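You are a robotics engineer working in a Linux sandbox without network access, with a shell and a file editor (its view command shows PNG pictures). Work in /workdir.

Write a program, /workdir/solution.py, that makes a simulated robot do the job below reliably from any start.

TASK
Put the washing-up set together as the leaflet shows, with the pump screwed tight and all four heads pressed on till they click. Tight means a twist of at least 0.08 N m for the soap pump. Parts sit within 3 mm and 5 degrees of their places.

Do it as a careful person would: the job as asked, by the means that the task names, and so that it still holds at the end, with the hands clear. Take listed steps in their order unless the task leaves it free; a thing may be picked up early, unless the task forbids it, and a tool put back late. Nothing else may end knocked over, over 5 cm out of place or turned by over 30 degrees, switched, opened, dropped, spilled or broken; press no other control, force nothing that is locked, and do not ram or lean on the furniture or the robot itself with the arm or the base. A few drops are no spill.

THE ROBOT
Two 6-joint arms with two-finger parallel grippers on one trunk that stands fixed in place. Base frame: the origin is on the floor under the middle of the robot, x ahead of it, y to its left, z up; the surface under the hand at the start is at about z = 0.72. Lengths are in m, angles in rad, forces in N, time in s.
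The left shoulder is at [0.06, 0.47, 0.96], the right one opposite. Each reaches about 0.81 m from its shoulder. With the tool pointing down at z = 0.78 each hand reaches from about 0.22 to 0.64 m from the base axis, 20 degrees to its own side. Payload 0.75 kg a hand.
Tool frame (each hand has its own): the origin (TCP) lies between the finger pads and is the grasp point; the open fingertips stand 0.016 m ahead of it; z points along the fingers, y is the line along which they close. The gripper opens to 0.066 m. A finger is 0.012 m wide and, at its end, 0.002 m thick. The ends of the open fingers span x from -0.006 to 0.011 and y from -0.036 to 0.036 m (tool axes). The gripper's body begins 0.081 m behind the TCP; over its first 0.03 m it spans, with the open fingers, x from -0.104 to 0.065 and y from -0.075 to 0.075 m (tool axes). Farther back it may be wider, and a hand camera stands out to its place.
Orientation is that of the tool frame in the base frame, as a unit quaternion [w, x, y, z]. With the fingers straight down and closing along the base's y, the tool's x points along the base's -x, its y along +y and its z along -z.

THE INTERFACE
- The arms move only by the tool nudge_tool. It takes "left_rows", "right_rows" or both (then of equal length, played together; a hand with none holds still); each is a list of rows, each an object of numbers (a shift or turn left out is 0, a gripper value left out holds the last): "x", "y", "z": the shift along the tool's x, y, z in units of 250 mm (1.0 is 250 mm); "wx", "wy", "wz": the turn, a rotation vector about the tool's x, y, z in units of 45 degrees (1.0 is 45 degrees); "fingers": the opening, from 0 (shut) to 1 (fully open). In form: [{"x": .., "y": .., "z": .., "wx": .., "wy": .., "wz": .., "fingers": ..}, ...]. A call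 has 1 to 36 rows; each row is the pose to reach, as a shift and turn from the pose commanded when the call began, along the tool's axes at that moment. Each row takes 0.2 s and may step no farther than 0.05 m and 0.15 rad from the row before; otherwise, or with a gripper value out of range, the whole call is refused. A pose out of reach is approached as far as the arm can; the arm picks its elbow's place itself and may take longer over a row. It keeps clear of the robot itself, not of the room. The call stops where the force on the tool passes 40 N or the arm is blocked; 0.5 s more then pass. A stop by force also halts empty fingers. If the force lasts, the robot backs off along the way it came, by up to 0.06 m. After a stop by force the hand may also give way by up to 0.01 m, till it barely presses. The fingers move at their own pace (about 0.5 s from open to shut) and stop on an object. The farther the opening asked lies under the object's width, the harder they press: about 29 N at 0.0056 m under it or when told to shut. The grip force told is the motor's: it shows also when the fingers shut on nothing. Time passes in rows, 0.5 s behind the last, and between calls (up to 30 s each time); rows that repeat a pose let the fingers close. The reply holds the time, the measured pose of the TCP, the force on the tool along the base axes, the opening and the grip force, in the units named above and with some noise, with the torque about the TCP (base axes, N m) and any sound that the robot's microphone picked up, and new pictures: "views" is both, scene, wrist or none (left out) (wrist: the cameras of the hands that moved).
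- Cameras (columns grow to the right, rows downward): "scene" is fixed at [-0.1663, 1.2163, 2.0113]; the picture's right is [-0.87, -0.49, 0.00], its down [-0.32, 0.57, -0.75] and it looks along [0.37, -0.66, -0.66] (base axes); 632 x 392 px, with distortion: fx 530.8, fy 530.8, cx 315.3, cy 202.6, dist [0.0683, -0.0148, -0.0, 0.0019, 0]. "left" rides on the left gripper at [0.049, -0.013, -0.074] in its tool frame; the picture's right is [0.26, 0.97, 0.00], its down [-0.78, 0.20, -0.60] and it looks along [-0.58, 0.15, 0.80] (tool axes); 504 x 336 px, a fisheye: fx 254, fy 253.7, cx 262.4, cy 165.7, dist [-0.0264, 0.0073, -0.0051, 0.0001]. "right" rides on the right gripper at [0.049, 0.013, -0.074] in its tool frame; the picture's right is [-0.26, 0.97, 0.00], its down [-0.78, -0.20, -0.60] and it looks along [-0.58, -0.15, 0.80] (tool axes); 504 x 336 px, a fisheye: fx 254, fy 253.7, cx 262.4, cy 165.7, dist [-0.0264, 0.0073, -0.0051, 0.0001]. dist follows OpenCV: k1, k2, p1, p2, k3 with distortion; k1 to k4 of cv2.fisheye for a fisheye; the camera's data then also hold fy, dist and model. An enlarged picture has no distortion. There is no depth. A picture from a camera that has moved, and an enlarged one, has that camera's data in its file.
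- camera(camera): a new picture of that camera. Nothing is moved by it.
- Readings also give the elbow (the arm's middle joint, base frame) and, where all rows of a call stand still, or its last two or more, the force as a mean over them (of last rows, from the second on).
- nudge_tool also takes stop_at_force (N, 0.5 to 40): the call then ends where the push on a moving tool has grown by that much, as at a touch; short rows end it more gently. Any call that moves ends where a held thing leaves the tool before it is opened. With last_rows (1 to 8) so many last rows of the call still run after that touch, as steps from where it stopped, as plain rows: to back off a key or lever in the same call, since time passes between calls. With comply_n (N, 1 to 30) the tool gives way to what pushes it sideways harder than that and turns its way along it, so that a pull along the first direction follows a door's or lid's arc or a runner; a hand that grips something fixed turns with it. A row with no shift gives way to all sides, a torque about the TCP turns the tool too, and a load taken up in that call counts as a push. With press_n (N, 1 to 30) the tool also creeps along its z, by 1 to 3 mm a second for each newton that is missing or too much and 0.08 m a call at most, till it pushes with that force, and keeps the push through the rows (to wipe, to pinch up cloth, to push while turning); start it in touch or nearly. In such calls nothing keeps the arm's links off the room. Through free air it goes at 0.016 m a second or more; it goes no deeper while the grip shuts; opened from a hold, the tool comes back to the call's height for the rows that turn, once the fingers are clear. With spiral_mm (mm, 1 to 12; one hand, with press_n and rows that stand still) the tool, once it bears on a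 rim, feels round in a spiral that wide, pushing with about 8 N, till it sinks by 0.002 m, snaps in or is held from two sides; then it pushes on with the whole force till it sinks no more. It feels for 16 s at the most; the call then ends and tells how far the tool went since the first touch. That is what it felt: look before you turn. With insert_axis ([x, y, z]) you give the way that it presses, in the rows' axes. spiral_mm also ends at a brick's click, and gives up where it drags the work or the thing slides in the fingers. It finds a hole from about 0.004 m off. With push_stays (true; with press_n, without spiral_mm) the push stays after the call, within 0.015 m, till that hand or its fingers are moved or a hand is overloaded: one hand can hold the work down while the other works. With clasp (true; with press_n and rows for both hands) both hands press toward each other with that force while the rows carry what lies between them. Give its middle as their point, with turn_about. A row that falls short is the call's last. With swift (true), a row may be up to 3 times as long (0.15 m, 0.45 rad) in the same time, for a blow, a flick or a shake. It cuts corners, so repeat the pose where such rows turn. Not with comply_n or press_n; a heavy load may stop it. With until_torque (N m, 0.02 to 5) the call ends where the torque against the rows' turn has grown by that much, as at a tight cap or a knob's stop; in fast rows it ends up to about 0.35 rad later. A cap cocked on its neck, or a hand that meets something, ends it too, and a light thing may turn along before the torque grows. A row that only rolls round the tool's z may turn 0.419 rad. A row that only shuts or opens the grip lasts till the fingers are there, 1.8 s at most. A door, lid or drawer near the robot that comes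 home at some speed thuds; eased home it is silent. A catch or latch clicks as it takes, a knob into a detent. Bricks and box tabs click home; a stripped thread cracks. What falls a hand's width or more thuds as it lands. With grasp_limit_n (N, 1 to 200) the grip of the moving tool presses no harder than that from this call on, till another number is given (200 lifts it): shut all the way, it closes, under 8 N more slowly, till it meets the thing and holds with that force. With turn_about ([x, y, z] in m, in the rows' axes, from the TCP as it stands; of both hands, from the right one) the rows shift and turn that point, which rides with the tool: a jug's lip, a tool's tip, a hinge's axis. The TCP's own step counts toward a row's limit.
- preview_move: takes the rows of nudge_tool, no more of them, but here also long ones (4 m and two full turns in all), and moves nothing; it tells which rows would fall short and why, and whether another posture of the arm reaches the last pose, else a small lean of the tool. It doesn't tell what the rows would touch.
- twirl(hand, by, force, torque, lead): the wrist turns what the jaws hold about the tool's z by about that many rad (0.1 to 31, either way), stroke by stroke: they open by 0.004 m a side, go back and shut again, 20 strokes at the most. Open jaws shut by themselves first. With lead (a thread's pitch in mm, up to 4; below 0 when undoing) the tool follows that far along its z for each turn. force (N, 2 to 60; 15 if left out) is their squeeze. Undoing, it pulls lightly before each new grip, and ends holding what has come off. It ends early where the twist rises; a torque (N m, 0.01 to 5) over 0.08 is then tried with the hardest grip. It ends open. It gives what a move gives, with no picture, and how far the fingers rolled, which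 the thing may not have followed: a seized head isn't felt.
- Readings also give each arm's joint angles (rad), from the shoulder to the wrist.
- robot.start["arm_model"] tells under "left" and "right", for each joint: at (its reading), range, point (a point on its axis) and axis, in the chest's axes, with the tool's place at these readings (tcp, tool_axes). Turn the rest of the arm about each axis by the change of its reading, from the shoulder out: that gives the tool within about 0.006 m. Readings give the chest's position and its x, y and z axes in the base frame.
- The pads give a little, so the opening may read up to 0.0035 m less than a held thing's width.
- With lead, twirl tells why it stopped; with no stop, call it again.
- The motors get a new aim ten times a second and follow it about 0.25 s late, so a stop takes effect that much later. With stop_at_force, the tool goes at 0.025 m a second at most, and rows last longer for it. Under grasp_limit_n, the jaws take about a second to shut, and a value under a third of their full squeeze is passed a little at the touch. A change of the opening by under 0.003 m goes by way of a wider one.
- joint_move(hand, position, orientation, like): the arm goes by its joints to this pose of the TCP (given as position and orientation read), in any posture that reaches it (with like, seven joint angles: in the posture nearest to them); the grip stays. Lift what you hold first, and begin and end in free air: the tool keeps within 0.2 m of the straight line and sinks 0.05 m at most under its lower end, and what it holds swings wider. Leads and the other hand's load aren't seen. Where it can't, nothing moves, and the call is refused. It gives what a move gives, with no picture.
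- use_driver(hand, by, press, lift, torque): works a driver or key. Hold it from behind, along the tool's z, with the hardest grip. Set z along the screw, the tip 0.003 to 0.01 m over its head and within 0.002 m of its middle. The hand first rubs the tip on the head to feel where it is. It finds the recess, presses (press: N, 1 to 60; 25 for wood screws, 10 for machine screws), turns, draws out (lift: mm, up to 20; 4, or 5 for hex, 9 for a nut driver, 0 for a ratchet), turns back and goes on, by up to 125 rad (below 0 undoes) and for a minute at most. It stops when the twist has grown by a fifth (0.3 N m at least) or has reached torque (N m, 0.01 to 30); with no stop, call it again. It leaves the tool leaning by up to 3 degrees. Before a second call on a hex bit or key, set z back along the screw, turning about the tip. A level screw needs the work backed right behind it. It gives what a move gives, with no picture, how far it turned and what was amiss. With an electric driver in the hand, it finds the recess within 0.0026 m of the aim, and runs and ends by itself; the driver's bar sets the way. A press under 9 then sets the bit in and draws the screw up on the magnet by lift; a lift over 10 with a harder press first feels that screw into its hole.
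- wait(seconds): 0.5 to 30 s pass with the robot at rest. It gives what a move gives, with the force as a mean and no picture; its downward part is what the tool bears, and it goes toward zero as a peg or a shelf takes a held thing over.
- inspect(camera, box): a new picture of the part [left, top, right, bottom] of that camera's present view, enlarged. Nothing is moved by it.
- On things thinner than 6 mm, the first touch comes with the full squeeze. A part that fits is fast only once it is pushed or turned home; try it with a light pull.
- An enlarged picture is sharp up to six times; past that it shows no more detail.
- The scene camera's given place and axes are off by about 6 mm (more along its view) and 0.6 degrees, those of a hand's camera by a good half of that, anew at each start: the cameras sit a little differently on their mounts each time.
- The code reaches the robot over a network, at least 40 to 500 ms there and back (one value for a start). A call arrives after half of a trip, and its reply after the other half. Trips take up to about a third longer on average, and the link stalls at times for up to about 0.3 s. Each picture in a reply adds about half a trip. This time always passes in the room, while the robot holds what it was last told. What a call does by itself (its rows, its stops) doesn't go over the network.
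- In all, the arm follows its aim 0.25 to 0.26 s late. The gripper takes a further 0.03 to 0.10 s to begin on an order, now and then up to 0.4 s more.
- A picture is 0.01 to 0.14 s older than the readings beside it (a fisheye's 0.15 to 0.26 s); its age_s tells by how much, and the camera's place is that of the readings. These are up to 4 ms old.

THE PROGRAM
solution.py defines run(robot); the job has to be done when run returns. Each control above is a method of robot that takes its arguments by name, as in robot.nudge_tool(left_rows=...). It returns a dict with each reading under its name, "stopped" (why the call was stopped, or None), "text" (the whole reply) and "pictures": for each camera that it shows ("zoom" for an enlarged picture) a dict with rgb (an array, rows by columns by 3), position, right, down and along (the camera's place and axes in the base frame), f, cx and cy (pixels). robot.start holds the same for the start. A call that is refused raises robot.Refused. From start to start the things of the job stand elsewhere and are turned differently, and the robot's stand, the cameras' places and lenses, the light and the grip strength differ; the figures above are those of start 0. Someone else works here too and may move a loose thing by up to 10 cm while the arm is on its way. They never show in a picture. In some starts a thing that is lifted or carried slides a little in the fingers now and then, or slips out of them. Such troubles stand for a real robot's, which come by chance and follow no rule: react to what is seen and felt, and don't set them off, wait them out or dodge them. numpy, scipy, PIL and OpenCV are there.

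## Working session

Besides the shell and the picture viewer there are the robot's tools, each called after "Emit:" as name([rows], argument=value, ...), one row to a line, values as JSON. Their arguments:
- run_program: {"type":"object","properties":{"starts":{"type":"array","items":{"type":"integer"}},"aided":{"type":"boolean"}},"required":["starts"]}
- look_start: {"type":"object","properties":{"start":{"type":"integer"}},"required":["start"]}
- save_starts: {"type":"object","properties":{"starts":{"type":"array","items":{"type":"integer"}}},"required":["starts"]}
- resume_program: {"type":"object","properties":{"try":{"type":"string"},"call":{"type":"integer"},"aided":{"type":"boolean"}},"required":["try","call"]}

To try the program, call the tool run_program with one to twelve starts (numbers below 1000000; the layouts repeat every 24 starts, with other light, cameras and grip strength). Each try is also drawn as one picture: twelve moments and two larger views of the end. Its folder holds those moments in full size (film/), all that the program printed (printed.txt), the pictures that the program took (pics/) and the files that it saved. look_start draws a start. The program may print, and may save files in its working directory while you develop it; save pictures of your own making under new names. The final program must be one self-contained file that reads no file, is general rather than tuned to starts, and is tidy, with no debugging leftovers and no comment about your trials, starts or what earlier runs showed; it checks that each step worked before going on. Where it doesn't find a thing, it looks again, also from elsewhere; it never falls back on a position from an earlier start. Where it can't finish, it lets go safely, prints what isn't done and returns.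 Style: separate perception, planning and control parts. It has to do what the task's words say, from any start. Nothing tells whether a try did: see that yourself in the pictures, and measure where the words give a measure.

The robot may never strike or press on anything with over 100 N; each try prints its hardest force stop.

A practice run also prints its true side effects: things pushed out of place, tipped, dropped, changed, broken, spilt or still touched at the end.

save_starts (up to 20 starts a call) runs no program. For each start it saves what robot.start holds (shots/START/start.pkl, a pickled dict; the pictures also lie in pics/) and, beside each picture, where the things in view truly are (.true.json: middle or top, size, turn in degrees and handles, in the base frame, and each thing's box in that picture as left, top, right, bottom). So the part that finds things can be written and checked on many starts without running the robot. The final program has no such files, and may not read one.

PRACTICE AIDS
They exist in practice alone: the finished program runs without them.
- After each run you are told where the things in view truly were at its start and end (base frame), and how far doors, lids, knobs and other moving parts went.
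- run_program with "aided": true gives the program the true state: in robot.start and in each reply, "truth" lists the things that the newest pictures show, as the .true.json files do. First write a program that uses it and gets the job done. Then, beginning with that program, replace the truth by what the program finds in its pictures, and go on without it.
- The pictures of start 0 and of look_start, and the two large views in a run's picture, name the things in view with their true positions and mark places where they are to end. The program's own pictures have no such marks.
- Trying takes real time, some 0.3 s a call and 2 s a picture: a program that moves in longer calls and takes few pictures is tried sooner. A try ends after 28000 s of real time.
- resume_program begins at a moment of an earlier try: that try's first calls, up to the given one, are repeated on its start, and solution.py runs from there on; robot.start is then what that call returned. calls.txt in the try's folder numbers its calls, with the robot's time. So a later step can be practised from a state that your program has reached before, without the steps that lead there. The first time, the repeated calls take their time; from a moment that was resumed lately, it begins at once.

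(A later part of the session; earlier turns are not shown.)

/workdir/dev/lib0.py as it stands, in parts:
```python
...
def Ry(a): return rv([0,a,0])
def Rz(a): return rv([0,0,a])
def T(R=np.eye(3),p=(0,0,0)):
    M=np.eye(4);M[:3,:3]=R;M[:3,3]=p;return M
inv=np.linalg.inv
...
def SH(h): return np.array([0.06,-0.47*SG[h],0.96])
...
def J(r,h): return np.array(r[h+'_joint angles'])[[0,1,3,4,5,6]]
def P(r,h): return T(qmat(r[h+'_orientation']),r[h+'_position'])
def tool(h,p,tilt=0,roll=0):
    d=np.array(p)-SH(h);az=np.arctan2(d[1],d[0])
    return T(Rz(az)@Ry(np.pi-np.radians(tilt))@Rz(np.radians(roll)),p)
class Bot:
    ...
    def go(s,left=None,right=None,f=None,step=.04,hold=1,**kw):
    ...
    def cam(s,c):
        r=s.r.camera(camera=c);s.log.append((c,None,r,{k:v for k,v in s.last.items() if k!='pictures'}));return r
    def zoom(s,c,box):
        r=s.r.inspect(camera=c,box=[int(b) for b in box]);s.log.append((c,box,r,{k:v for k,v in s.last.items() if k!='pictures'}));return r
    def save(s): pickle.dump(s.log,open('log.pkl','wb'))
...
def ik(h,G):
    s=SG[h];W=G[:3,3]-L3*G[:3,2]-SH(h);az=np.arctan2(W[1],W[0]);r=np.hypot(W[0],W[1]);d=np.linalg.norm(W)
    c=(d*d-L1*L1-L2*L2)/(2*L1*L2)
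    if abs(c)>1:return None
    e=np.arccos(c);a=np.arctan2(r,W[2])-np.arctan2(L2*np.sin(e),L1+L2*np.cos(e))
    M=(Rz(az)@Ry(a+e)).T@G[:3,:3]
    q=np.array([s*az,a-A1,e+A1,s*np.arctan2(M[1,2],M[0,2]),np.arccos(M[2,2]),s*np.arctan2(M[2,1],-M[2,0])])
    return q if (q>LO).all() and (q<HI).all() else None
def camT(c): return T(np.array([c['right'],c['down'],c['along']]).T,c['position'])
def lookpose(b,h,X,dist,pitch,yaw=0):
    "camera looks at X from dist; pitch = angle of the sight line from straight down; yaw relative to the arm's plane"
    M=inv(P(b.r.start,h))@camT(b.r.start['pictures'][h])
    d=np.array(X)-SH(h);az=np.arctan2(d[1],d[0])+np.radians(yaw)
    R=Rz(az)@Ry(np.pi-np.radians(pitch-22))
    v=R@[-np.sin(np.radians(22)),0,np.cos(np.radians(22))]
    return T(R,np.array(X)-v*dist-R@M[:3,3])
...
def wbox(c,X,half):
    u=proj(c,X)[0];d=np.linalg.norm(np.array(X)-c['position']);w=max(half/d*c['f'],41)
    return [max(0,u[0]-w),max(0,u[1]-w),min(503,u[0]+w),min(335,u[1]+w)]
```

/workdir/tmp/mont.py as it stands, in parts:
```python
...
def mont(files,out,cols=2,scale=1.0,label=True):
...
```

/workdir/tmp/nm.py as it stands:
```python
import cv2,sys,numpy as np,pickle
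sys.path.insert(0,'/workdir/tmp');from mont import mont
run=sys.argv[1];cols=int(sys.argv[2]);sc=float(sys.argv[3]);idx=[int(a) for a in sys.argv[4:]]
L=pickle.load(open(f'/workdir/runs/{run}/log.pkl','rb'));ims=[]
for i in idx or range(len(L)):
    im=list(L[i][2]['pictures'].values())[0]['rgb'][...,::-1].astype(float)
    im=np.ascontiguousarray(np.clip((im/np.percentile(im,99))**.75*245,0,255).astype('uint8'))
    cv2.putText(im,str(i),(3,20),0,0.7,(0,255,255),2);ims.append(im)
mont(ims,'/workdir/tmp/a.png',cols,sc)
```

View /workdir/tmp/a.png

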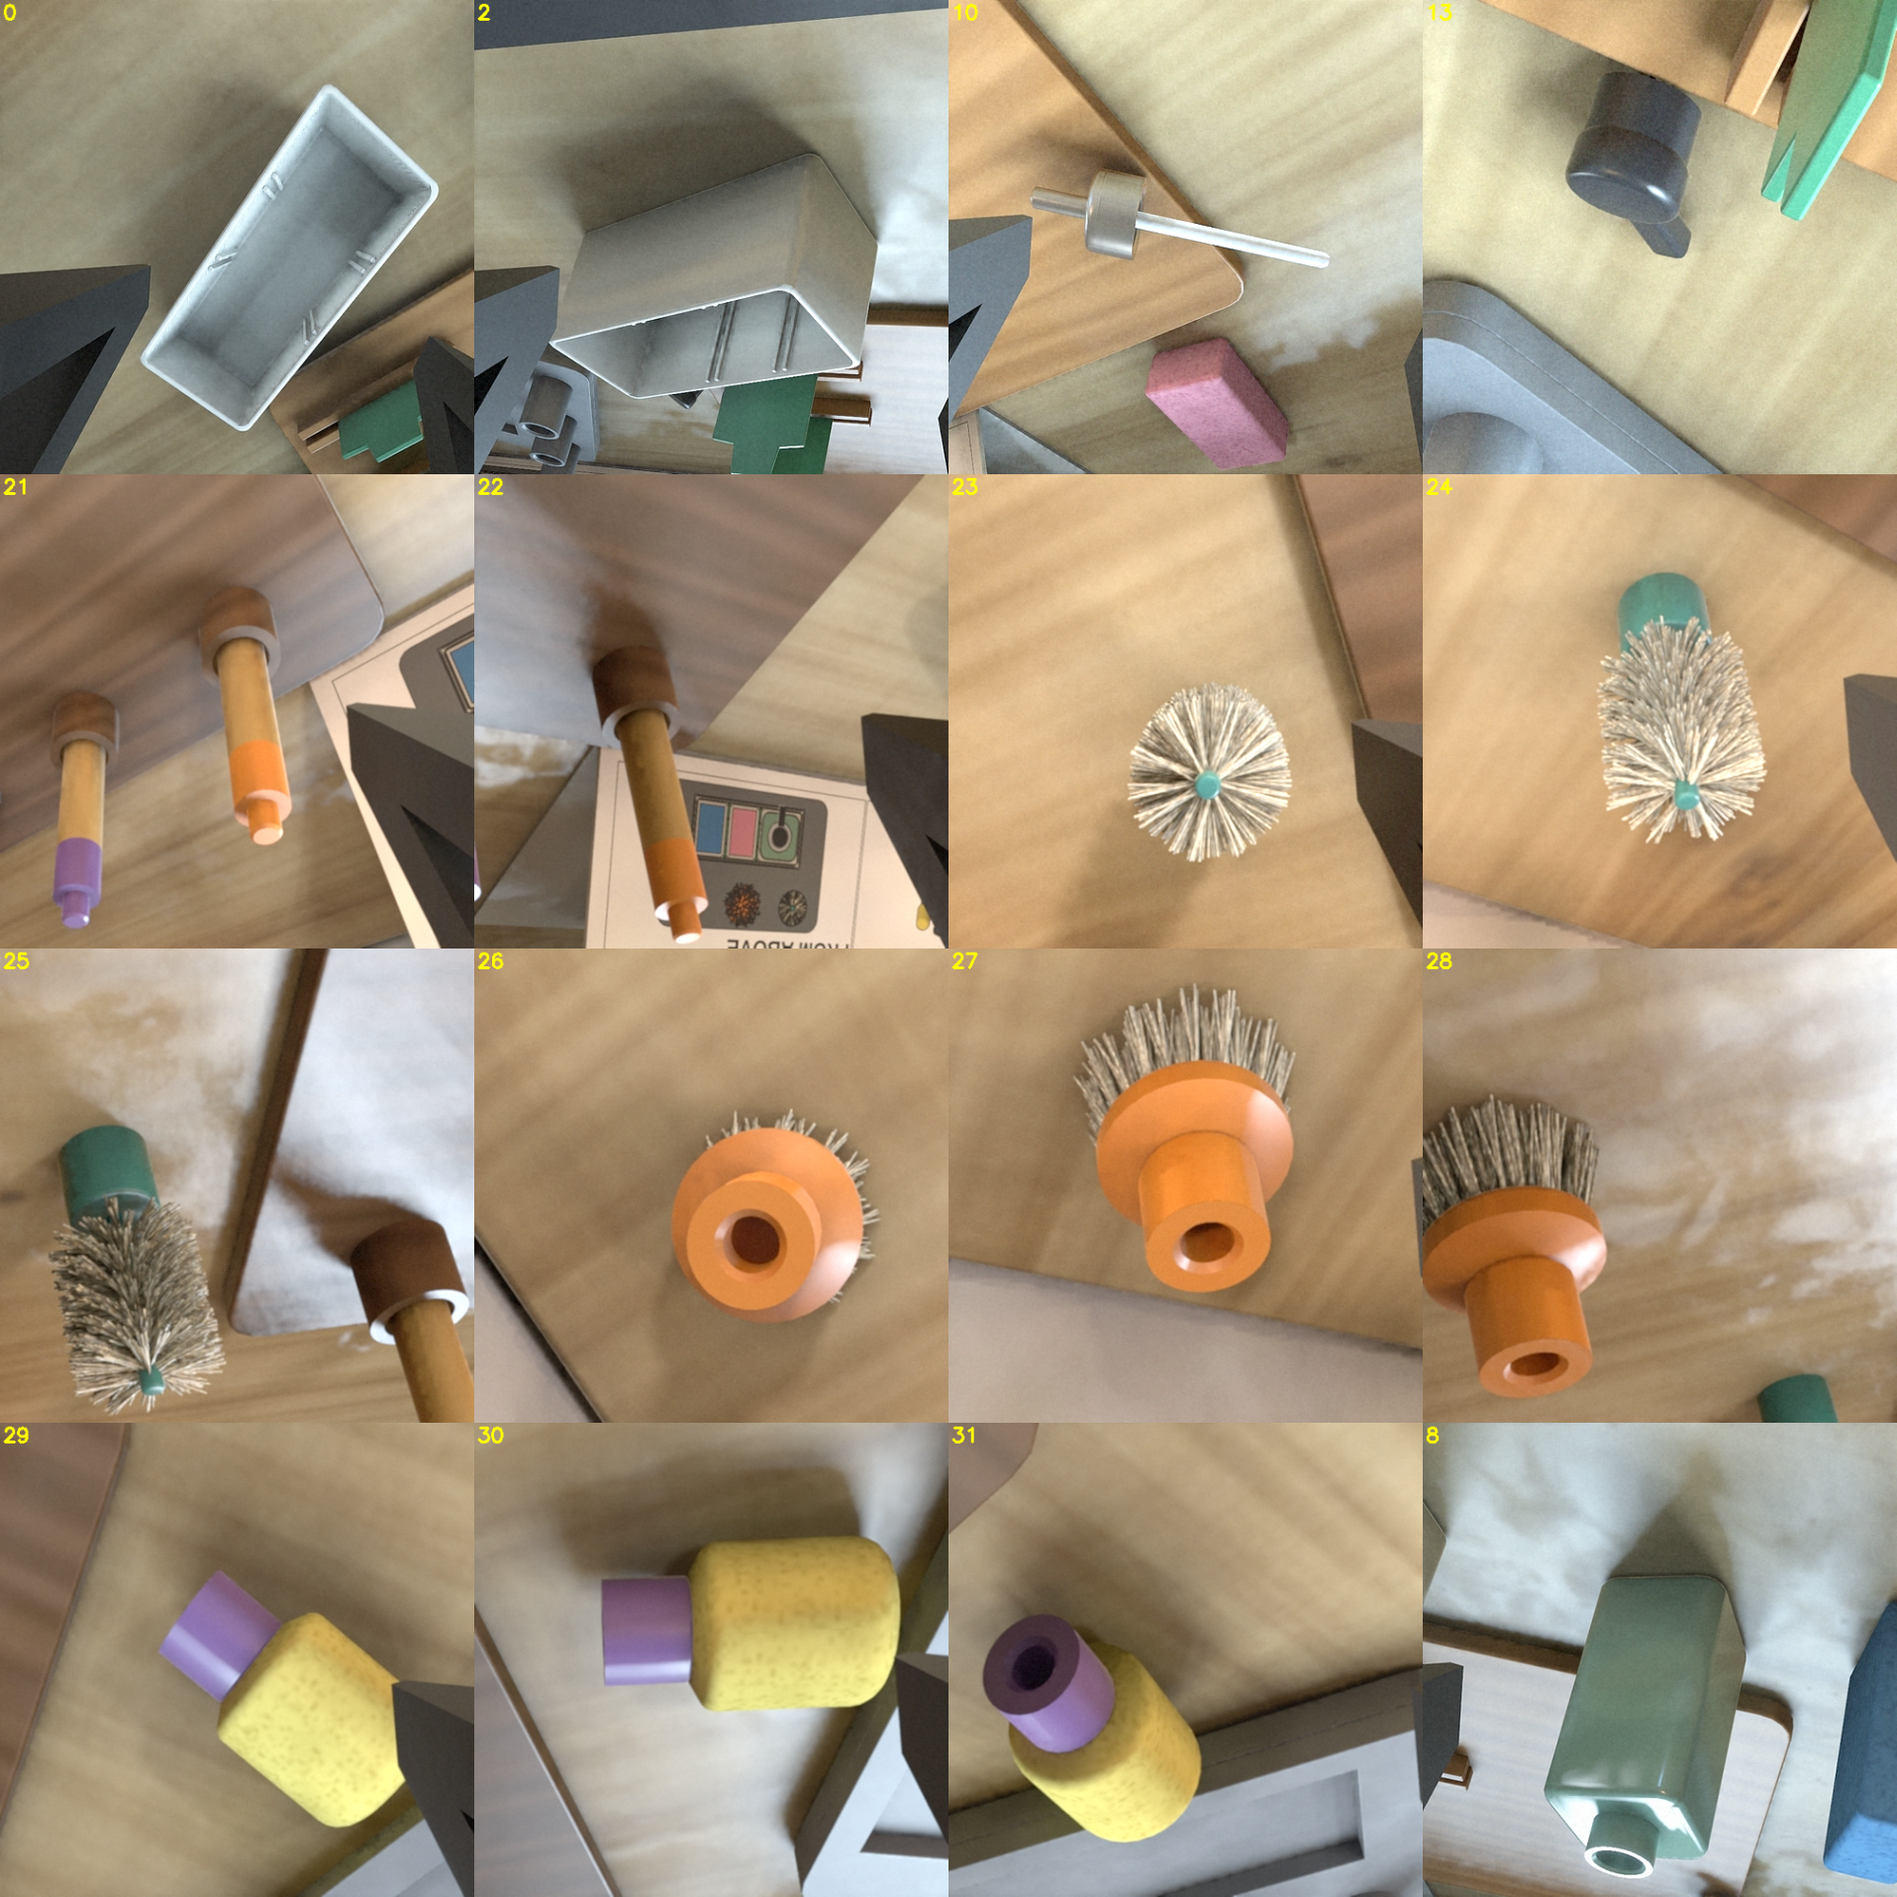

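```bash
cd /workdir; cat > dev/e4.py <<'E'
def run(robot):
    b=Bot(robot)
    X=np.array([0.33,-0.05,0.98])
    h='left'
    M=inv(P(robot.start,h))@camT(robot.start['pictures'][h])
    b.go(left=tool('left',[0.25,0.25,1.0]),right=tool('right',[0.3,-0.2,1.0]))
    G=lookpose(b,'left',X+[0,0,.04],0.26,90,0);print(G,ik('left',G))
    b.go(left=G)
    d=X-SH('left');az=np.arctan2(d[1],d[0])
    def shot(half,dz):
        b.zoom(h,wbox(dict(robot.start['pictures'][h],**dict(zip(('right','down','along','position'),(P(b.last,h)@M)[:3].T))),X+[0,0,dz],half))
    for k,f in((0,1.),(0,0.),(1,0.),(1.5,1.),(2,1.),(2,0.)):
        r=b.go(right=T(Rz(az+k*np.pi/2)@Ry(np.pi),X),f=f,hold=5);print(r['right_gripper_width'],r['right_grasp_force'])
        shot(.07,.035)
        if k in(1,2) and f==0: shot(.14,.09)
    for f in(1.,.66,.33,0.):
        r=b.go(right=tool('right',[0.3,-0.45,0.9]),f=f,hold=5);print(r['right_gripper_width'],r['right_grasp_force'])
        b.zoom('right',[60,0,460,335])
    b.zoom('right',[0,0,504,336])
    b.zoom('right',[150,0,370,60])
    try: b.zoom('right',[150,-50,370,170])
    except robot.Refused as e: print(e)
    b.cam('right')
    b.save()
E
cat dev/lib0.py dev/e4.py > solution.py
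```

```text
(no output)
```

Emit:
run_program(starts=[3], aided=true)

```text
start 3: the program ran to its end; ended at 48 s after 28 calls; force stops 0; side effects: none; picture: runs/007_start3/film.png
truly, at the start (base frame, m): stone sink stand middle [0.547, -0.008, 0.748], turned -54.0 degrees; white sponge holder middle [0.714, 0.305, 0.758], turned -45.0 degrees; green divider middle [0.443, 0.225, 0.768], turned -90.0 degrees; green divider middle [0.502, 0.225, 0.768], turned -90.0 degrees; green soap dispenser middle [0.293, 0.174, 0.77], turned -110.0 degrees; pink sponge block middle [0.326, 0.266, 0.743], turned 84.0 degrees; blue scouring block middle [0.343, 0.419, 0.734], turned 15.0 degrees; teal tipped brush handle middle [0.645, -0.385, 0.784], turned -90.0 degrees; orange tipped brush handle middle [0.645, -0.225, 0.784], turned -90.0 degrees; purple tipped brush handle middle [0.645, -0.305, 0.784], turned -90.0 degrees; soap pump middle [0.414, 0.333, 0.743], turned 120.0 degrees; pump head middle [0.548, 0.462, 0.73], turned 70.0 degrees; teal bottle brush head middle [0.381, -0.135, 0.755], turned 5.0 degrees; orange pot brush head middle [0.466, -0.299, 0.754], turned 111.0 degrees; purple sponge head middle [0.395, -0.249, 0.753], turned 129.0 degrees; beech drying board middle [0.55, 0.295, 0.749], turned -90.0 degrees
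truly, at the end (base frame, m): stone sink stand middle [0.547, -0.008, 0.748], turned -54.0 degrees; white sponge holder middle [0.714, 0.305, 0.758], turned -45.0 degrees; green divider middle [0.443, 0.225, 0.768], turned -90.0 degrees; green divider middle [0.502, 0.225, 0.768], turned -90.0 degrees; green soap dispenser middle [0.293, 0.174, 0.77], turned -110.0 degrees; pink sponge block middle [0.326, 0.266, 0.743], turned 84.0 degrees; blue scouring block middle [0.343, 0.419, 0.734], turned 15.0 degrees; teal tipped brush handle middle [0.645, -0.385, 0.784], turned -90.0 degrees; orange tipped brush handle middle [0.645, -0.225, 0.784], turned -90.0 degrees; purple tipped brush handle middle [0.645, -0.305, 0.784], turned -90.0 degrees; soap pump middle [0.414, 0.333, 0.743], turned 120.0 degrees; pump head middle [0.548, 0.462, 0.73], turned 70.0 degrees; teal bottle brush head middle [0.381, -0.135, 0.755], turned 5.0 degrees; orange pot brush head middle [0.466, -0.299, 0.754], turned 111.0 degrees; purple sponge head middle [0.395, -0.249, 0.753], turned 129.0 degrees; walnut drying board middle [0.55, -0.305, 0.737], turned -90.0 degrees
[[-0.1726  0.8875  0.4273  0.2617]
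 [ 0.3325  0.4608 -0.8229  0.1093]
 [-0.9272  0.     -0.3746  1.0385]
 [ 0.      0.      0.      1.    ]] [ 1.0357 -0.2987  2.3972  2.7916  0.1523 -2.8163]
0.0661 0.1
0.0 25.5
0.0 25.8
0.0661 0.0
0.0661 0.1
0.0 25.9
0.0661 0.1
0.0441 0.1
0.022 0.0
0.0 25.5
-50 is not a number from 0 to 336
```

```bash
cd /workdir; python3 tmp/nm.py 007_start3 4 0.95
```

```text
(no output)
```

View /workdir/tmp/a.png

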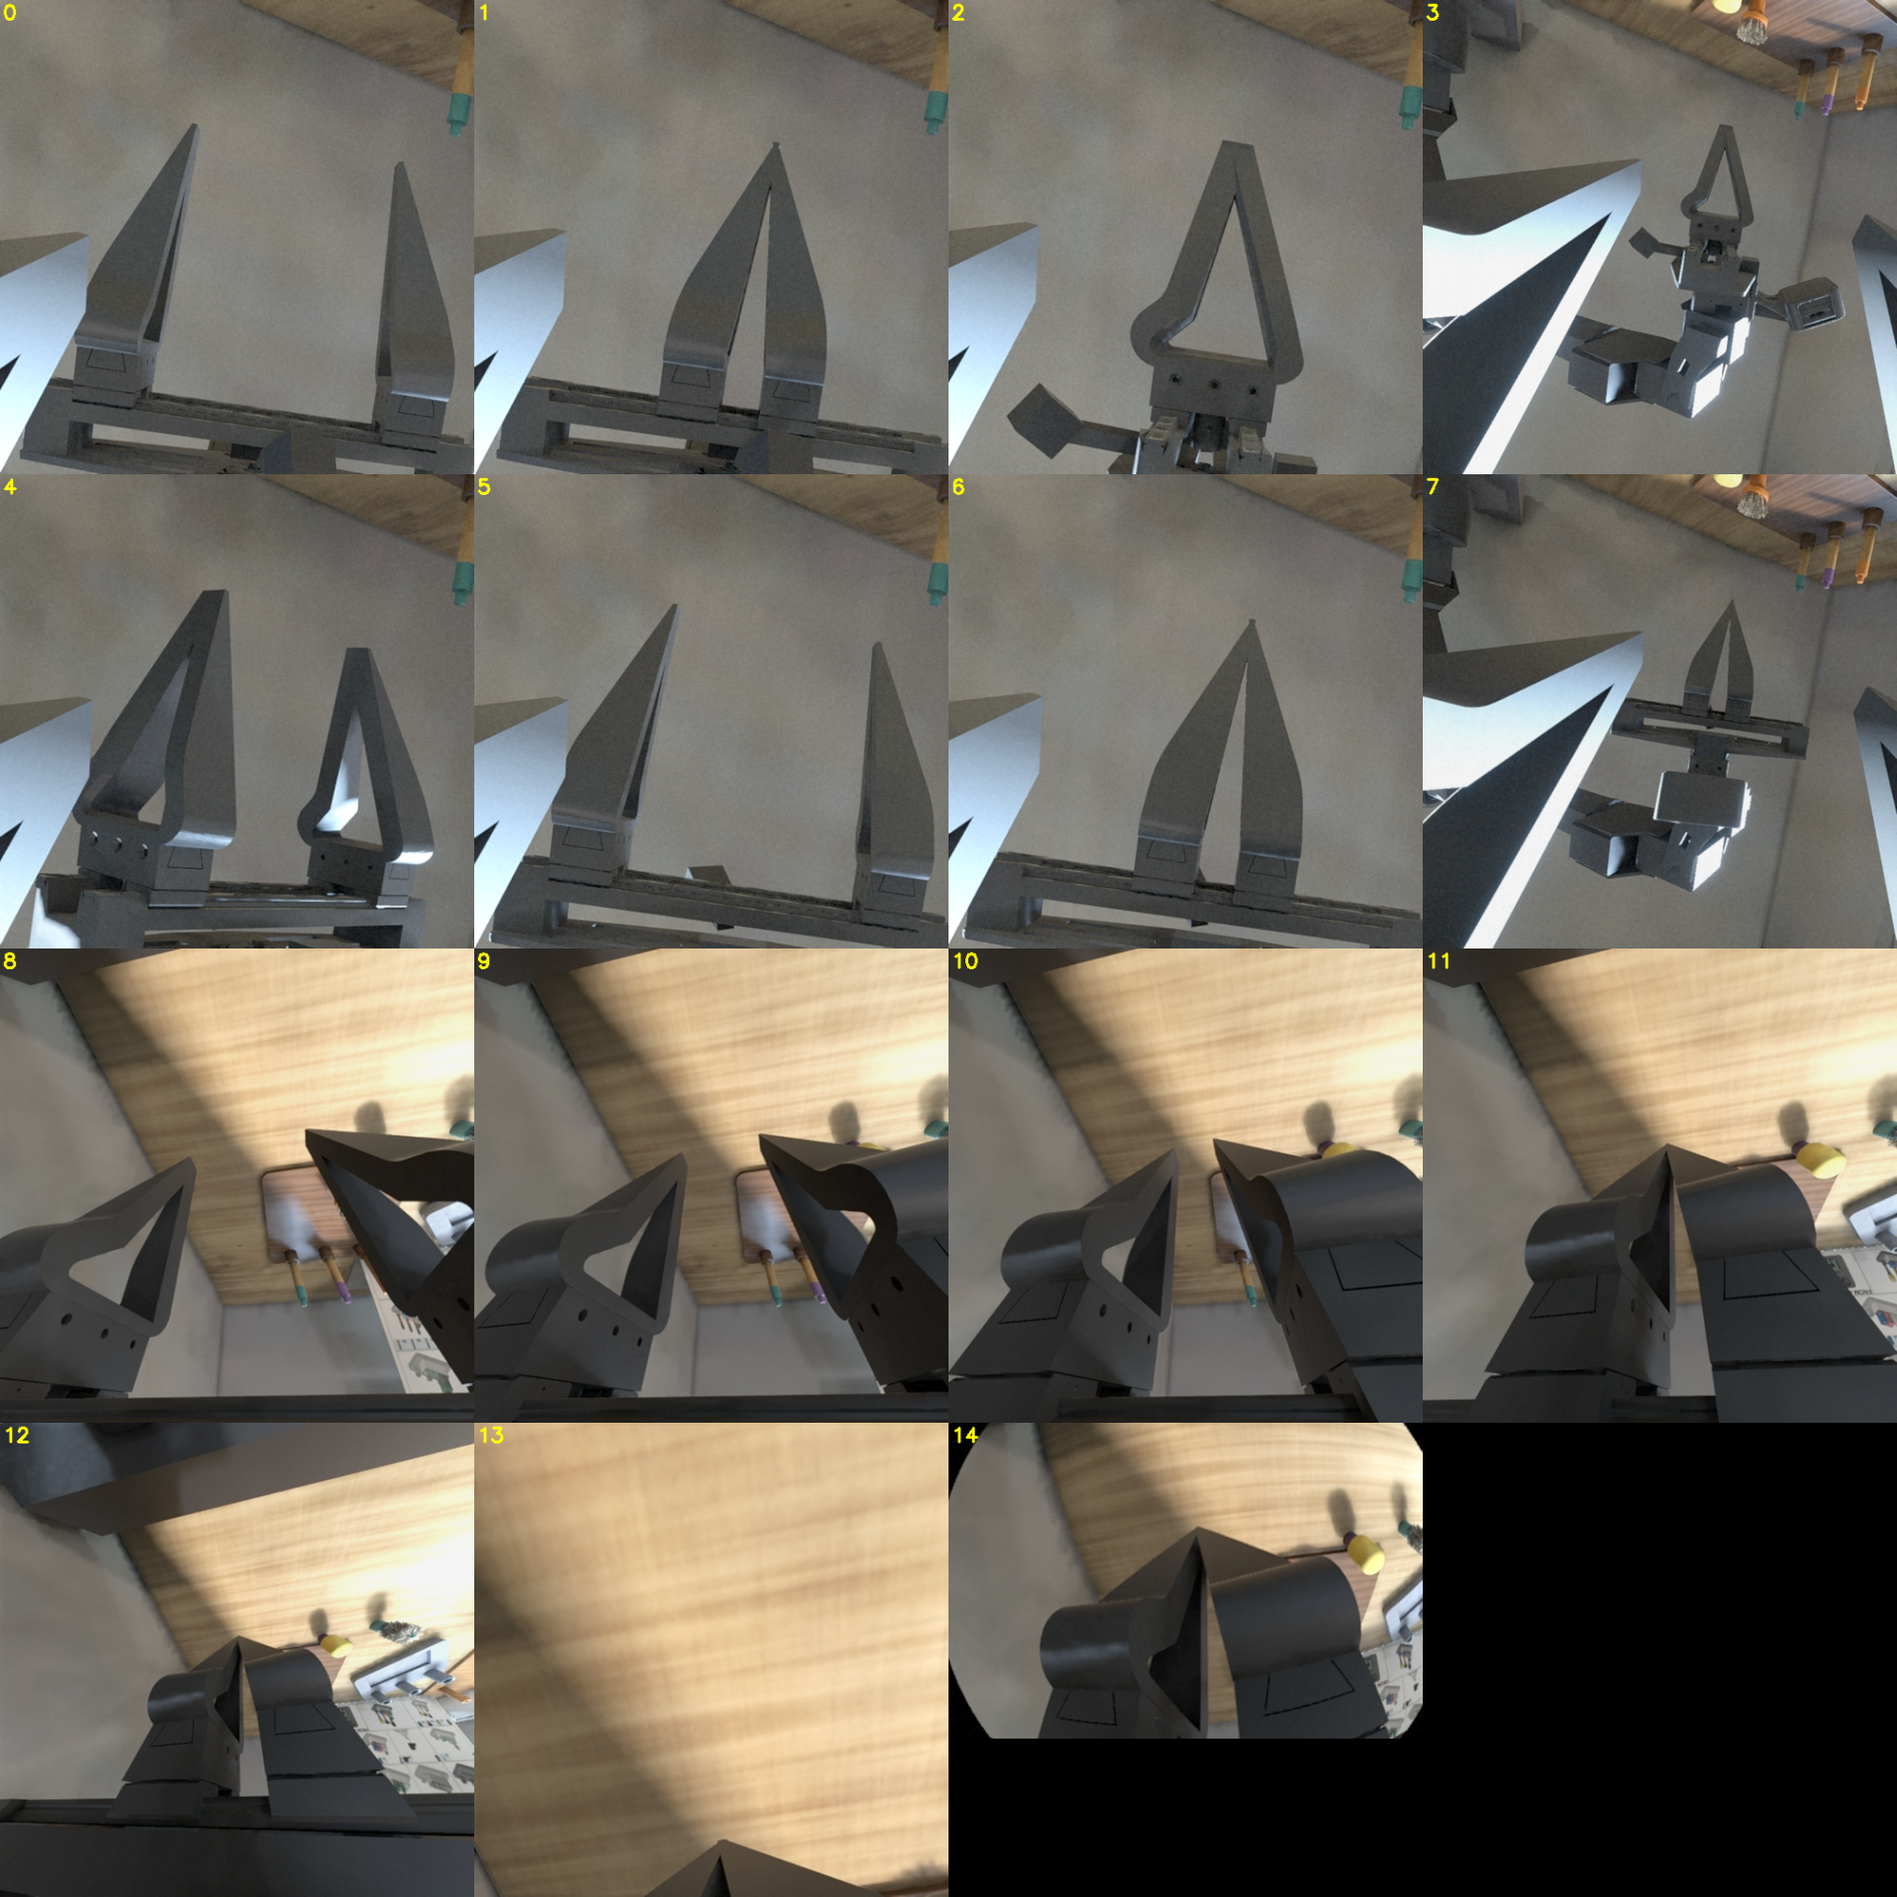

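```bash
cd /workdir; mkdir -p src; cat > src/a_geometry.py <<'E'
"""Assemble the washing-up set with two arms.

The file has five parts: geometry, models, perception, planning and control.
Poses are 4 x 4 matrices in the base frame; twists are (shift, rotation vector).
"""
import itertools
from dataclasses import dataclass, field

import cv2
import numpy as np
from scipy.spatial import cKDTree
from scipy.spatial.transform import Rotation

# ======================================================================================
# Geometry
# ======================================================================================

MM = 0.001
DEG = np.pi / 180
UP = np.array([0.0, 0.0, 1.0])
norm = np.linalg.norm


def unit(v):
    v = np.asarray(v, float)
    return v / np.maximum(norm(v, axis=-1, keepdims=True), 1e-15)


def rot(vector):
    return Rotation.from_rotvec(vector).as_matrix()


def rot_vector(matrix):
    return Rotation.from_matrix(matrix).as_rotvec()


def axis_rot(axis, angle):
    """Rotation about a coordinate axis; an array of angles gives a stack of matrices."""
    angle = np.asarray(angle, float)
    i, j = (axis + 1) % 3, (axis + 2) % 3
    matrix = np.zeros(angle.shape + (3, 3))
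    matrix[..., axis, axis] = 1
    matrix[..., i, i] = matrix[..., j, j] = np.cos(angle)
    matrix[..., j, i] = np.sin(angle)
    matrix[..., i, j] = -matrix[..., j, i]
    return matrix


def rot_x(angle):
    return axis_rot(0, angle)


def rot_y(angle):
    return axis_rot(1, angle)


def rot_z(angle):
    return axis_rot(2, angle)


def rot_between(a, b):
    """The least rotation that takes direction a to direction b."""
    a, b = unit(a), unit(b)
    axis = np.cross(a, b)
    if norm(axis) < 1e-9:
        axis = np.cross(a, np.eye(3)[np.argmin(np.abs(a))])
    return rot(unit(axis) * angle_between(a, b))


def angle_between(a, b):
    return np.arccos(np.clip(np.sum(unit(a) * unit(b), axis=-1), -1, 1))


def wrap(angle, period=2 * np.pi):
    return (angle + period / 2) % period - period / 2


def pose(rotation=np.eye(3), place=(0, 0, 0)):
    rotation, place = np.asarray(rotation, float), np.asarray(place, float)
    matrix = np.zeros(np.broadcast_shapes(rotation.shape[:-2], place.shape[:-1]) + (4, 4))
    matrix[..., :3, :3], matrix[..., :3, 3], matrix[..., 3, 3] = rotation, place, 1
    return matrix


def shift(x=0.0, y=0.0, z=0.0):
    return pose(place=(x, y, z))


def inverse(p):
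    back = np.swapaxes(p[..., :3, :3], -1, -2)
    return pose(back, -(back @ p[..., :3, 3:])[..., 0])


def apply(p, points):
    return np.asarray(points) @ p[:3, :3].T + p[:3, 3]


def moved(p, twist):
    """The pose shifted, and turned about its own origin, along the base axes."""
    return pose(rot(twist[3:]) @ p[:3, :3], p[:3, 3] + twist[:3])


def twist_between(a, b):
    return np.r_[b[:3, 3] - a[:3, 3], rot_vector(b[:3, :3] @ a[:3, :3].T)]


def yaw_of(p):
    return np.arctan2(p[1, 0], p[0, 0])


def skew(v):
    return np.array([[0, -v[2], v[1]], [v[2], 0, -v[0]], [-v[1], v[0], 0]])


def carry_twist(origin, to):
    """Matrix that restates a twist about one point as a twist about another."""
    matrix = np.eye(6)
    matrix[:3, 3:] = -skew(np.asarray(to) - origin)
    return matrix


E
cat > src/b_shape.py <<'E'
# ======================================================================================
# Models: the shapes of the parts and of the hands
# ======================================================================================

def ring(z, half_x, half_y=None, radius=None, centre=(0, 0), steps=8):
    """A level rounded rectangle (a circle if only half_x is given); measures in mm."""
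    half_y = half_x if half_y is None else half_y
    radius = half_x if radius is None else radius
    points = []
    for quarter, (sx, sy) in enumerate(((1, 1), (-1, 1), (-1, -1), (1, -1))):
        for a in (quarter + np.linspace(0, 1, steps + 1)) * np.pi / 2:
            points.append((centre[0] + sx * (half_x - radius) + radius * np.cos(a),
                           centre[1] + sy * (half_y - radius) + radius * np.sin(a), z))
    return np.array(points) * MM


def frame(z, x0, x1, y0, y1):
    """A level rectangle; measures in mm."""
    return np.array([(x1, y1, z), (x0, y1, z), (x0, y0, z), (x1, y0, z)]) * MM


def turned(*profile, centre=(0, 0)):
    """Rings of a turned piece from (radius, height) pairs; a word sets the colour."""
    return [p if isinstance(p, str) else ring(p[1], p[0], centre=centre) for p in profile]


def block(colour, x0, x1, y0, y1, z0, z1):
    return [colour, frame(z0, x0, x1, y0, y1), frame(z1, x0, x1, y0, y1)]


class Shape:
    """A surface skinned over rings, with the edges that a camera can see on it.

    Each piece is a list of rings, with colour names between them, closed at both ends.
    """

    CREASE = np.cos(40 * DEG)

    def __init__(self, *pieces, spacing=2 * MM):
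        quads, colours, edges = [], [], []
        for piece in pieces:
            self._skin(piece, quads, colours, edges)
        self.quads, self.colours = np.array(quads), np.array(colours)
        cross = np.cross(self.quads[:, 2] - self.quads[:, 0], self.quads[:, 3] - self.quads[:, 1])
        self.normals, self.areas = unit(cross), norm(cross, axis=1) / 2
        self._sample_edges(edges, spacing)
        real = self.areas > 1e-10
        self.quads, self.colours = self.quads[real], self.colours[real]
        self.normals, self.areas = self.normals[real], self.areas[real]
        self.corners = np.unique(self.quads.reshape(-1, 3).round(6), axis=0)
        self.middle = (self.corners.min(axis=0) + self.corners.max(axis=0)) / 2
        self.radius = norm(self.corners - self.middle, axis=1).max()

    @staticmethod
    def _skin(piece, quads, colours, edges):
        rings, bands = [], []
        for item in piece:
            if isinstance(item, str):
                colour = item
            else:
                rings.append(item)
                bands.append(colour)
        rings = np.array(rings)
        rings = rings[:, norm(rings - np.roll(rings, -1, axis=1), axis=2).max(axis=0) > 1e-9]
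        ends = np.broadcast_to(rings[[0, -1]].mean(axis=1, keepdims=True), (2,) + rings.shape[1:])
        rings = np.concatenate([ends[:1], rings, ends[1:]])
        count = rings.shape[1]
        for level, band in enumerate(bands + [colour]):
            low, high = rings[level], rings[level + 1]
            for k in range(count):
                here, after = len(quads), (k + 1) % count
                quads.append((low[k], low[after], high[after], high[k]))
                colours.append(band)
                edges.append((low[after], high[after], here, here - k + after))
                if level:
                    edges.append((low[k], low[after], here, here - count))

    def _sample_edges(self, edges, spacing):
        start, end, one, other = map(np.array, zip(*edges))
        length = norm(end - start, axis=1)
        bend = np.sum(self.normals[one] * self.normals[other], axis=1)
        marked = (bend < self.CREASE) | (self.colours[one] != self.colours[other])
        keep = np.flatnonzero((length > 1e-6) & (marked | (np.abs(bend) < 0.9999)))
        counts = np.maximum(1, np.round(length[keep] / spacing + 0.01)).astype(int)
        index = np.repeat(keep, counts)
        along = np.concatenate([(np.arange(n) + 0.5) / n for n in counts])[:, None]
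        self.edge_points = start[index] * (1 - along) + end[index] * along
        self.edge_steps = (end - start)[index] / np.repeat(counts, counts)[:, None]
        self.edge_normals = np.stack([self.normals[one[index]], self.normals[other[index]]])
        self.edge_colours = np.stack([self.colours[one[index]], self.colours[other[index]]])
        self.edge_marked = marked[index]

    def edges_facing(self, eye):
        """Indices of the edge points on outlines and creases as seen from eye."""
        front = np.sum(self.edge_normals * (eye - self.edge_points), axis=2) > 0
        return np.flatnonzero((front[0] != front[1]) | (self.edge_marked & front[0]))

    def hides(self, eye, points, slack=0.4 * MM):
        """Which of the points lie behind this surface as seen from eye."""
        hidden = np.zeros(len(points), bool)
        rays = points - eye
        near = norm(np.cross(unit(rays), self.middle - eye), axis=1) < self.radius
        if not near.any():
            return hidden
        height = np.sum(self.normals * (eye - self.quads[:, 0]), axis=1)
        front = height > 0
        quads = (self.quads[front] - eye).astype(np.float32)
        rays = rays[near].astype(np.float32)
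        inside = rays @ self.normals[front].T.astype(np.float32) < -(height[front] + slack)
        for k in range(4):
            side = np.cross(quads[:, k], quads[:, (k + 1) % 4] - quads[:, k])
            inside &= rays @ side.T <= 0
        hidden[near] = inside.any(axis=1)
        return hidden

    def scatter(self, count):
        """Points spread over the surface, with their normals and colours."""
        share = (np.arange(count) + 0.5) / count * self.areas.sum()
        index = np.searchsorted(np.cumsum(self.areas), share)
        s, t = ((np.arange(count)[:, None] * [0.7548776662, 0.5698402910]) % 1).T[..., None]
        q = self.quads[index]
        points = (q[:, 0] * (1 - s) + q[:, 1] * s) * (1 - t) + (q[:, 3] * (1 - s) + q[:, 2] * s) * t
        return points, self.normals[index], self.colours[index]


E
cat > dev/fitdim.py <<'E'
import sys,pickle
exec(open('/workdir/src/a_geometry.py').read());exec(open('/workdir/src/b_shape.py').read())
sys.path.insert(0,'/workdir/tmp');from mont import mont
np.set_printoptions(precision=3,suppress=True,linewidth=200)
class V:
    def __init__(s,p):
        s.rgb=p['rgb'];s.f=p['f'];s.c=np.array([p['cx'],p['cy']])
        s.pose=pose(Rotation.from_matrix(np.array([p['right'],p['down'],p['along']]).T).as_matrix(),p['position'])
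        im=cv2.GaussianBlur(s.rgb.astype(np.float32),(0,0),0.9)
        L=cv2.GaussianBlur(im.mean(2),(0,0),6)+0.25*im.mean()
        F=im@np.array([[1/3,1/3,1/3],[1.2,-1.2,0],[.5,.5,-1]],np.float32).T
        gx=cv2.Sobel(F,-1,1,0,scale=1/8)/L[...,None];gy=cv2.Sobel(F,-1,0,1,scale=1/8)/L[...,None]
        s.E=np.dstack([(gx*gx-gy*gy).sum(2),2*(gx*gy).sum(2),(gx*gx+gy*gy).sum(2)]).astype(np.float32)
    def pr(s,Y): return Y[:,:2]/Y[:,2:]*s.f+s.c
def vis(v,sh,M,occ=()):
    eye=inverse(M)[:3,3];i=sh.edges_facing(eye);i=i[~sh.hides(eye,sh.edge_points[i])]
    Y=apply(M,sh.edge_points[i]);u=v.pr(Y);h,w=v.rgb.shape[:2]
    ok=(u[:,0]>3)&(u[:,1]>3)&(u[:,0]<w-4)&(u[:,1]<h-4)&(Y[:,2]>0.01)
    for s2,M2 in occ:
        I=inverse(M2);ok&=~s2.hides(I[:3,3],apply(I,Y))
    return i[ok]
def geo(v,sh,M,i):
    Y=apply(M,sh.edge_points[i]);u=v.pr(Y);t=v.pr(Y+sh.edge_steps[i]@M[:3,:3].T)-u
    l=norm(t,axis=1);n=unit(t)[:,::-1]*[1,-1];return Y,u,n,l
def samp(A,U): return cv2.remap(A,U[...,0].astype(np.float32),U[...,1].astype(np.float32),cv2.INTER_LINEAR)
def coarse(v,sh,M,R=130):
    F=cv2.GaussianBlur(v.E[...,:2]/(v.E[...,2:]+0.03**2),(0,0),2.);F=cv2.copyMakeBorder(F,R,R,R,R,0)
    best=(-1,M);c=apply(M,sh.middle)
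    for sc in(.96,.98,1,1.02,1.04):
      for a in(-4,-2,0,2,4):
        M1=shift(*(c*(sc-1)))@pose(rot(unit(c)*a*DEG))@M
        i=vis(v,sh,M1)
        if len(i)<10: continue
        Y,u,n,l=geo(v,sh,M1,i);Tm=np.zeros(v.E.shape[:2]+(2,),np.float32);k=u.round().astype(int)
        np.add.at(Tm,(k[:,1],k[:,0]),np.c_[n[:,0]**2-n[:,1]**2,2*n[:,0]*n[:,1]]*l[:,None]/l.sum())
        _,m,_,p=cv2.minMaxLoc(cv2.matchTemplate(F,Tm,cv2.TM_CCORR))
        if m>best[0]:
            d=np.r_[(v.pr(c[None])[0]+np.array(p)-R-v.c)/v.f,1];best=(m,pose(rot_between(c,d))@M1)
    return best[1]
def match(v,u,n,R):
    s=np.arange(-R-1,R+2.);E=samp(v.E,u[:,None]+n[:,None]*s[:,None])
    r=np.sqrt(np.maximum(E[...,0]*(n[:,:1]**2-n[:,1:]**2)+E[...,1]*2*n[:,:1]*n[:,1:],0))
    a,b,c=r[:,:-2],r[:,1:-1],r[:,2:];pk=(b>a)&(b>=c);d=s[1:-1]+np.where(pk,.5*(a-c)/np.minimum(a-2*b+c,-1e-9),0)
    w=pk*b*b/(b*b+.03**2)*np.exp(-.5*(d/(R*.5))**2);k=w.argmax(1);j=np.arange(len(u));return d[j,k],w[j,k]
def jac(v,Y,n,o):
    g=np.c_[n,-(n*Y[:,:2]).sum(1)/Y[:,2]]*v.f/Y[:,2:];return np.c_[g,np.cross(Y-o,g)]
def refine(v,sh,M,Rs=(12,12,8,8,5,5,3,3),M0=None,occ=()):
    M0=M if M0 is None else M0;Pr=np.diag(1/np.r_[[.02]*3,[3*DEG]*3]**2)
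    for R in Rs:
        i=vis(v,sh,M,occ);Y,u,n,l=geo(v,sh,M,i);d,w=match(v,u,n,R);J=jac(v,Y,n,M[:3,3]);w=w*l/10/(R/4)**2
        M=moved(M,np.linalg.solve(J.T@(J*w[:,None])+Pr,J.T@(w*d)-Pr@twist_between(M0,M)))
    return M
def draw(v,items,sc=1,crop=False):
    im=v.rgb[...,::-1].astype(float);im=np.clip((im/np.percentile(im,99))**.75*245,0,255).astype('uint8');im=cv2.resize(im,None,fx=sc,fy=sc,interpolation=cv2.INTER_CUBIC)
    U=[]
    for sh,M in items:
        i=vis(v,sh,M)
        if not len(i): continue
        Y,u,n,l=geo(v,sh,M,i);d,w=match(v,u,n,3);U.append(u)
        for p,ww in zip(u,w): cv2.circle(im,tuple((((p+.5)*sc-.5)*16).round().astype(int)),12,(0,0,255) if ww<.3 else (255,0,0),-1,cv2.LINE_AA,4)
    if crop:
        U=np.vstack(U)*sc;a=np.maximum(U.min(0)-20,0).astype(int);b=(U.max(0)+20).astype(int);im=im[a[1]:b[1],a[0]:b[0]]
        im=cv2.resize(im,None,fx=480/max(im.shape),fy=480/max(im.shape),interpolation=cv2.INTER_AREA)
    return im
def fitdims(build,p,free,obs,its=6,Rs=None):
    p=dict(p)
    for it in range(its):
        R=(Rs or (8,6,5,4,3,3,3,3))[it];sh=build(**p);dX=[]
        for k in free:
            s2=build(**{**p,k:p[k]+1e-4})
            if s2.edge_points.shape==sh.edge_points.shape: dX.append((s2.edge_points-sh.edge_points)/1e-4)
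            else:
                dd,j=cKDTree(s2.edge_points).query(sh.edge_points);dX.append((s2.edge_points[j]-sh.edge_points)/1e-4*(dd<1e-6)[:,None])
        H=np.eye(len(free))*1.;g=np.zeros(len(free));rs=[]
        for o in obs:
            v=o[0];M=o[1]=refine(v,sh,o[1],(R,R),o[2]);i=vis(v,sh,M);Y,u,n,l=geo(v,sh,M,i);d,w=match(v,u,n,R);J=jac(v,Y,n,M[:3,3]);rs.append((np.sqrt((w*d*d).sum()/w.sum()),w.mean()));w=w*l/10
            K=np.stack([(J[:,:3]*(x[i]@M[:3,:3].T)).sum(1) for x in dX],1)
            A=np.linalg.inv(J.T@(J*w[:,None])+np.diag(1/np.r_[[.02]*3,[3*DEG]*3]**2));B=K.T@(J*w[:,None])
            H+=K.T@(K*w[:,None])-B@A@B.T;g+=K.T@(w*d)-B@A@(J.T@(w*d))
        dp=np.linalg.solve(H,g)
        for k,x in zip(free,dp):p[k]+=x
    print({k:(round(float(p[k]),2),round(float(s),2)) for k,s in zip(free,np.sqrt(np.diag(np.linalg.inv(H))))},np.array(rs).mean(0))
    return p
_L={}
def load(run):
    if run not in _L:_L[run]=pickle.load(open(f'/workdir/runs/{run}/log.pkl','rb'))
    return _L[run]
def view(run,i): return V(list(load(run)[i][2]['pictures'].values())[0])
def tr(run,name,k=0):
    for e in load(run):
        t=[t for t in e[2]['truth'] if t['name']==name]
        if len(t)>k: return t[k]
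E
cat > dev/m1.py <<'E'
exec(open('/workdir/dev/fitdim.py').read())
def stand(r=14,h=18,ry=-25,rx=69,rw=31,fl=9,sx=60,sy=42,ro=14,ri=10,H=55,hx=100,hy=70,rcx=0):
    return Shape(['stone',ring(0,hx,hy,r),ring(h,hx,hy,r),ring(h,rx,rw,.01,(rcx,ry)),ring(fl,rx,rw,.01,(rcx,ry))],*[turned('stone',(ro,h),(ro,H),(ri,H),(ri,h),centre=(x,sy)) for x in(-sx,0,sx)])
def holder(hx=68,hy=30,H=62,r=5,t=2,s1=-11,s2=28,sw=2,rw=1.6,rd=2.5,rh=61,ri=3):
    return Shape(['white',ring(0,hx,hy,r,steps=4),ring(H,hx,hy,r,steps=4),ring(H,hx-t,hy-t,ri,steps=4),ring(2,hx-t,hy-t,ri,steps=4)],
      *[block('white',*sorted((s+a*sw,s+a*(sw+rw))),*sorted((b*(hy-t),b*(hy-t-rd))),2,rh) for s in(s1,s2) for a in(-1,1) for b in(-1,1)])
def init(run,i,name,sh,extra=np.eye(3),k=0,R=None):
    v=view(run,i);t=tr(run,name,k);W=pose((rot_z(t['yaw']*DEG) if R is None else R)@extra,t['centre'])@shift(*-sh.middle)
    M0=inverse(v.pose)@W;M=refine(v,sh,coarse(v,sh,M0));return [v,M,M]
A,B='006_start14','006_start17'
import inspect
def dfl(f): return {k:v.default for k,v in inspect.signature(f).parameters.items()}
if __name__=='__main__':
    ims=[]
    obs=[init(r,i,'stone sink stand',stand()) for r,i in((A,18),(A,19),(A,20),(B,17),(B,18),(B,19))]
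    p=fitdims(stand,dfl(stand),'r h ry rx rw fl sx sy ro ri H hy rcx'.split(),obs,8,(14,12,10,8,6,4,3,3));ims+=[draw(o[0],[(stand(**p),o[1])],2,True) for o in obs]
    obs=[init(r,i,'white sponge holder',holder()) for r,i in((A,0),(A,1),(A,2),(B,0),(B,1),(B,2))]
    p=fitdims(holder,dfl(holder),'hy H r t ri'.split(),obs);ims+=[draw(o[0],[(holder(**p),o[1])],2,True) for o in obs]
    mont(ims,'/workdir/tmp/a.png',4)
E
time python3 dev/m1.py
```

```text
{'r': (14.48, 0.21), 'h': (17.44, 0.1), 'ry': (-26.99, 0.07), 'rx': (68.79, 0.08), 'rw': (30.76, 0.05), 'fl': (8.09, 0.16), 'sx': (64.28, 0.07), 'sy': (44.46, 0.11), 'ro': (13.0, 0.04), 'ri': (9.73, 0.07), 'H': (52.53, 0.15), 'hy': (69.81, 0.08), 'rcx': (0.03, 0.08)} [0.751 0.668]
{'hy': (29.85, 0.03), 'H': (61.16, 0.09), 'r': (3.53, 0.14), 't': (2.37, 0.03), 'ri': (3.27, 0.31)} [0.722 0.698]
real	0m11.444s
user	0m16.782s
sys	0m0.223s
```

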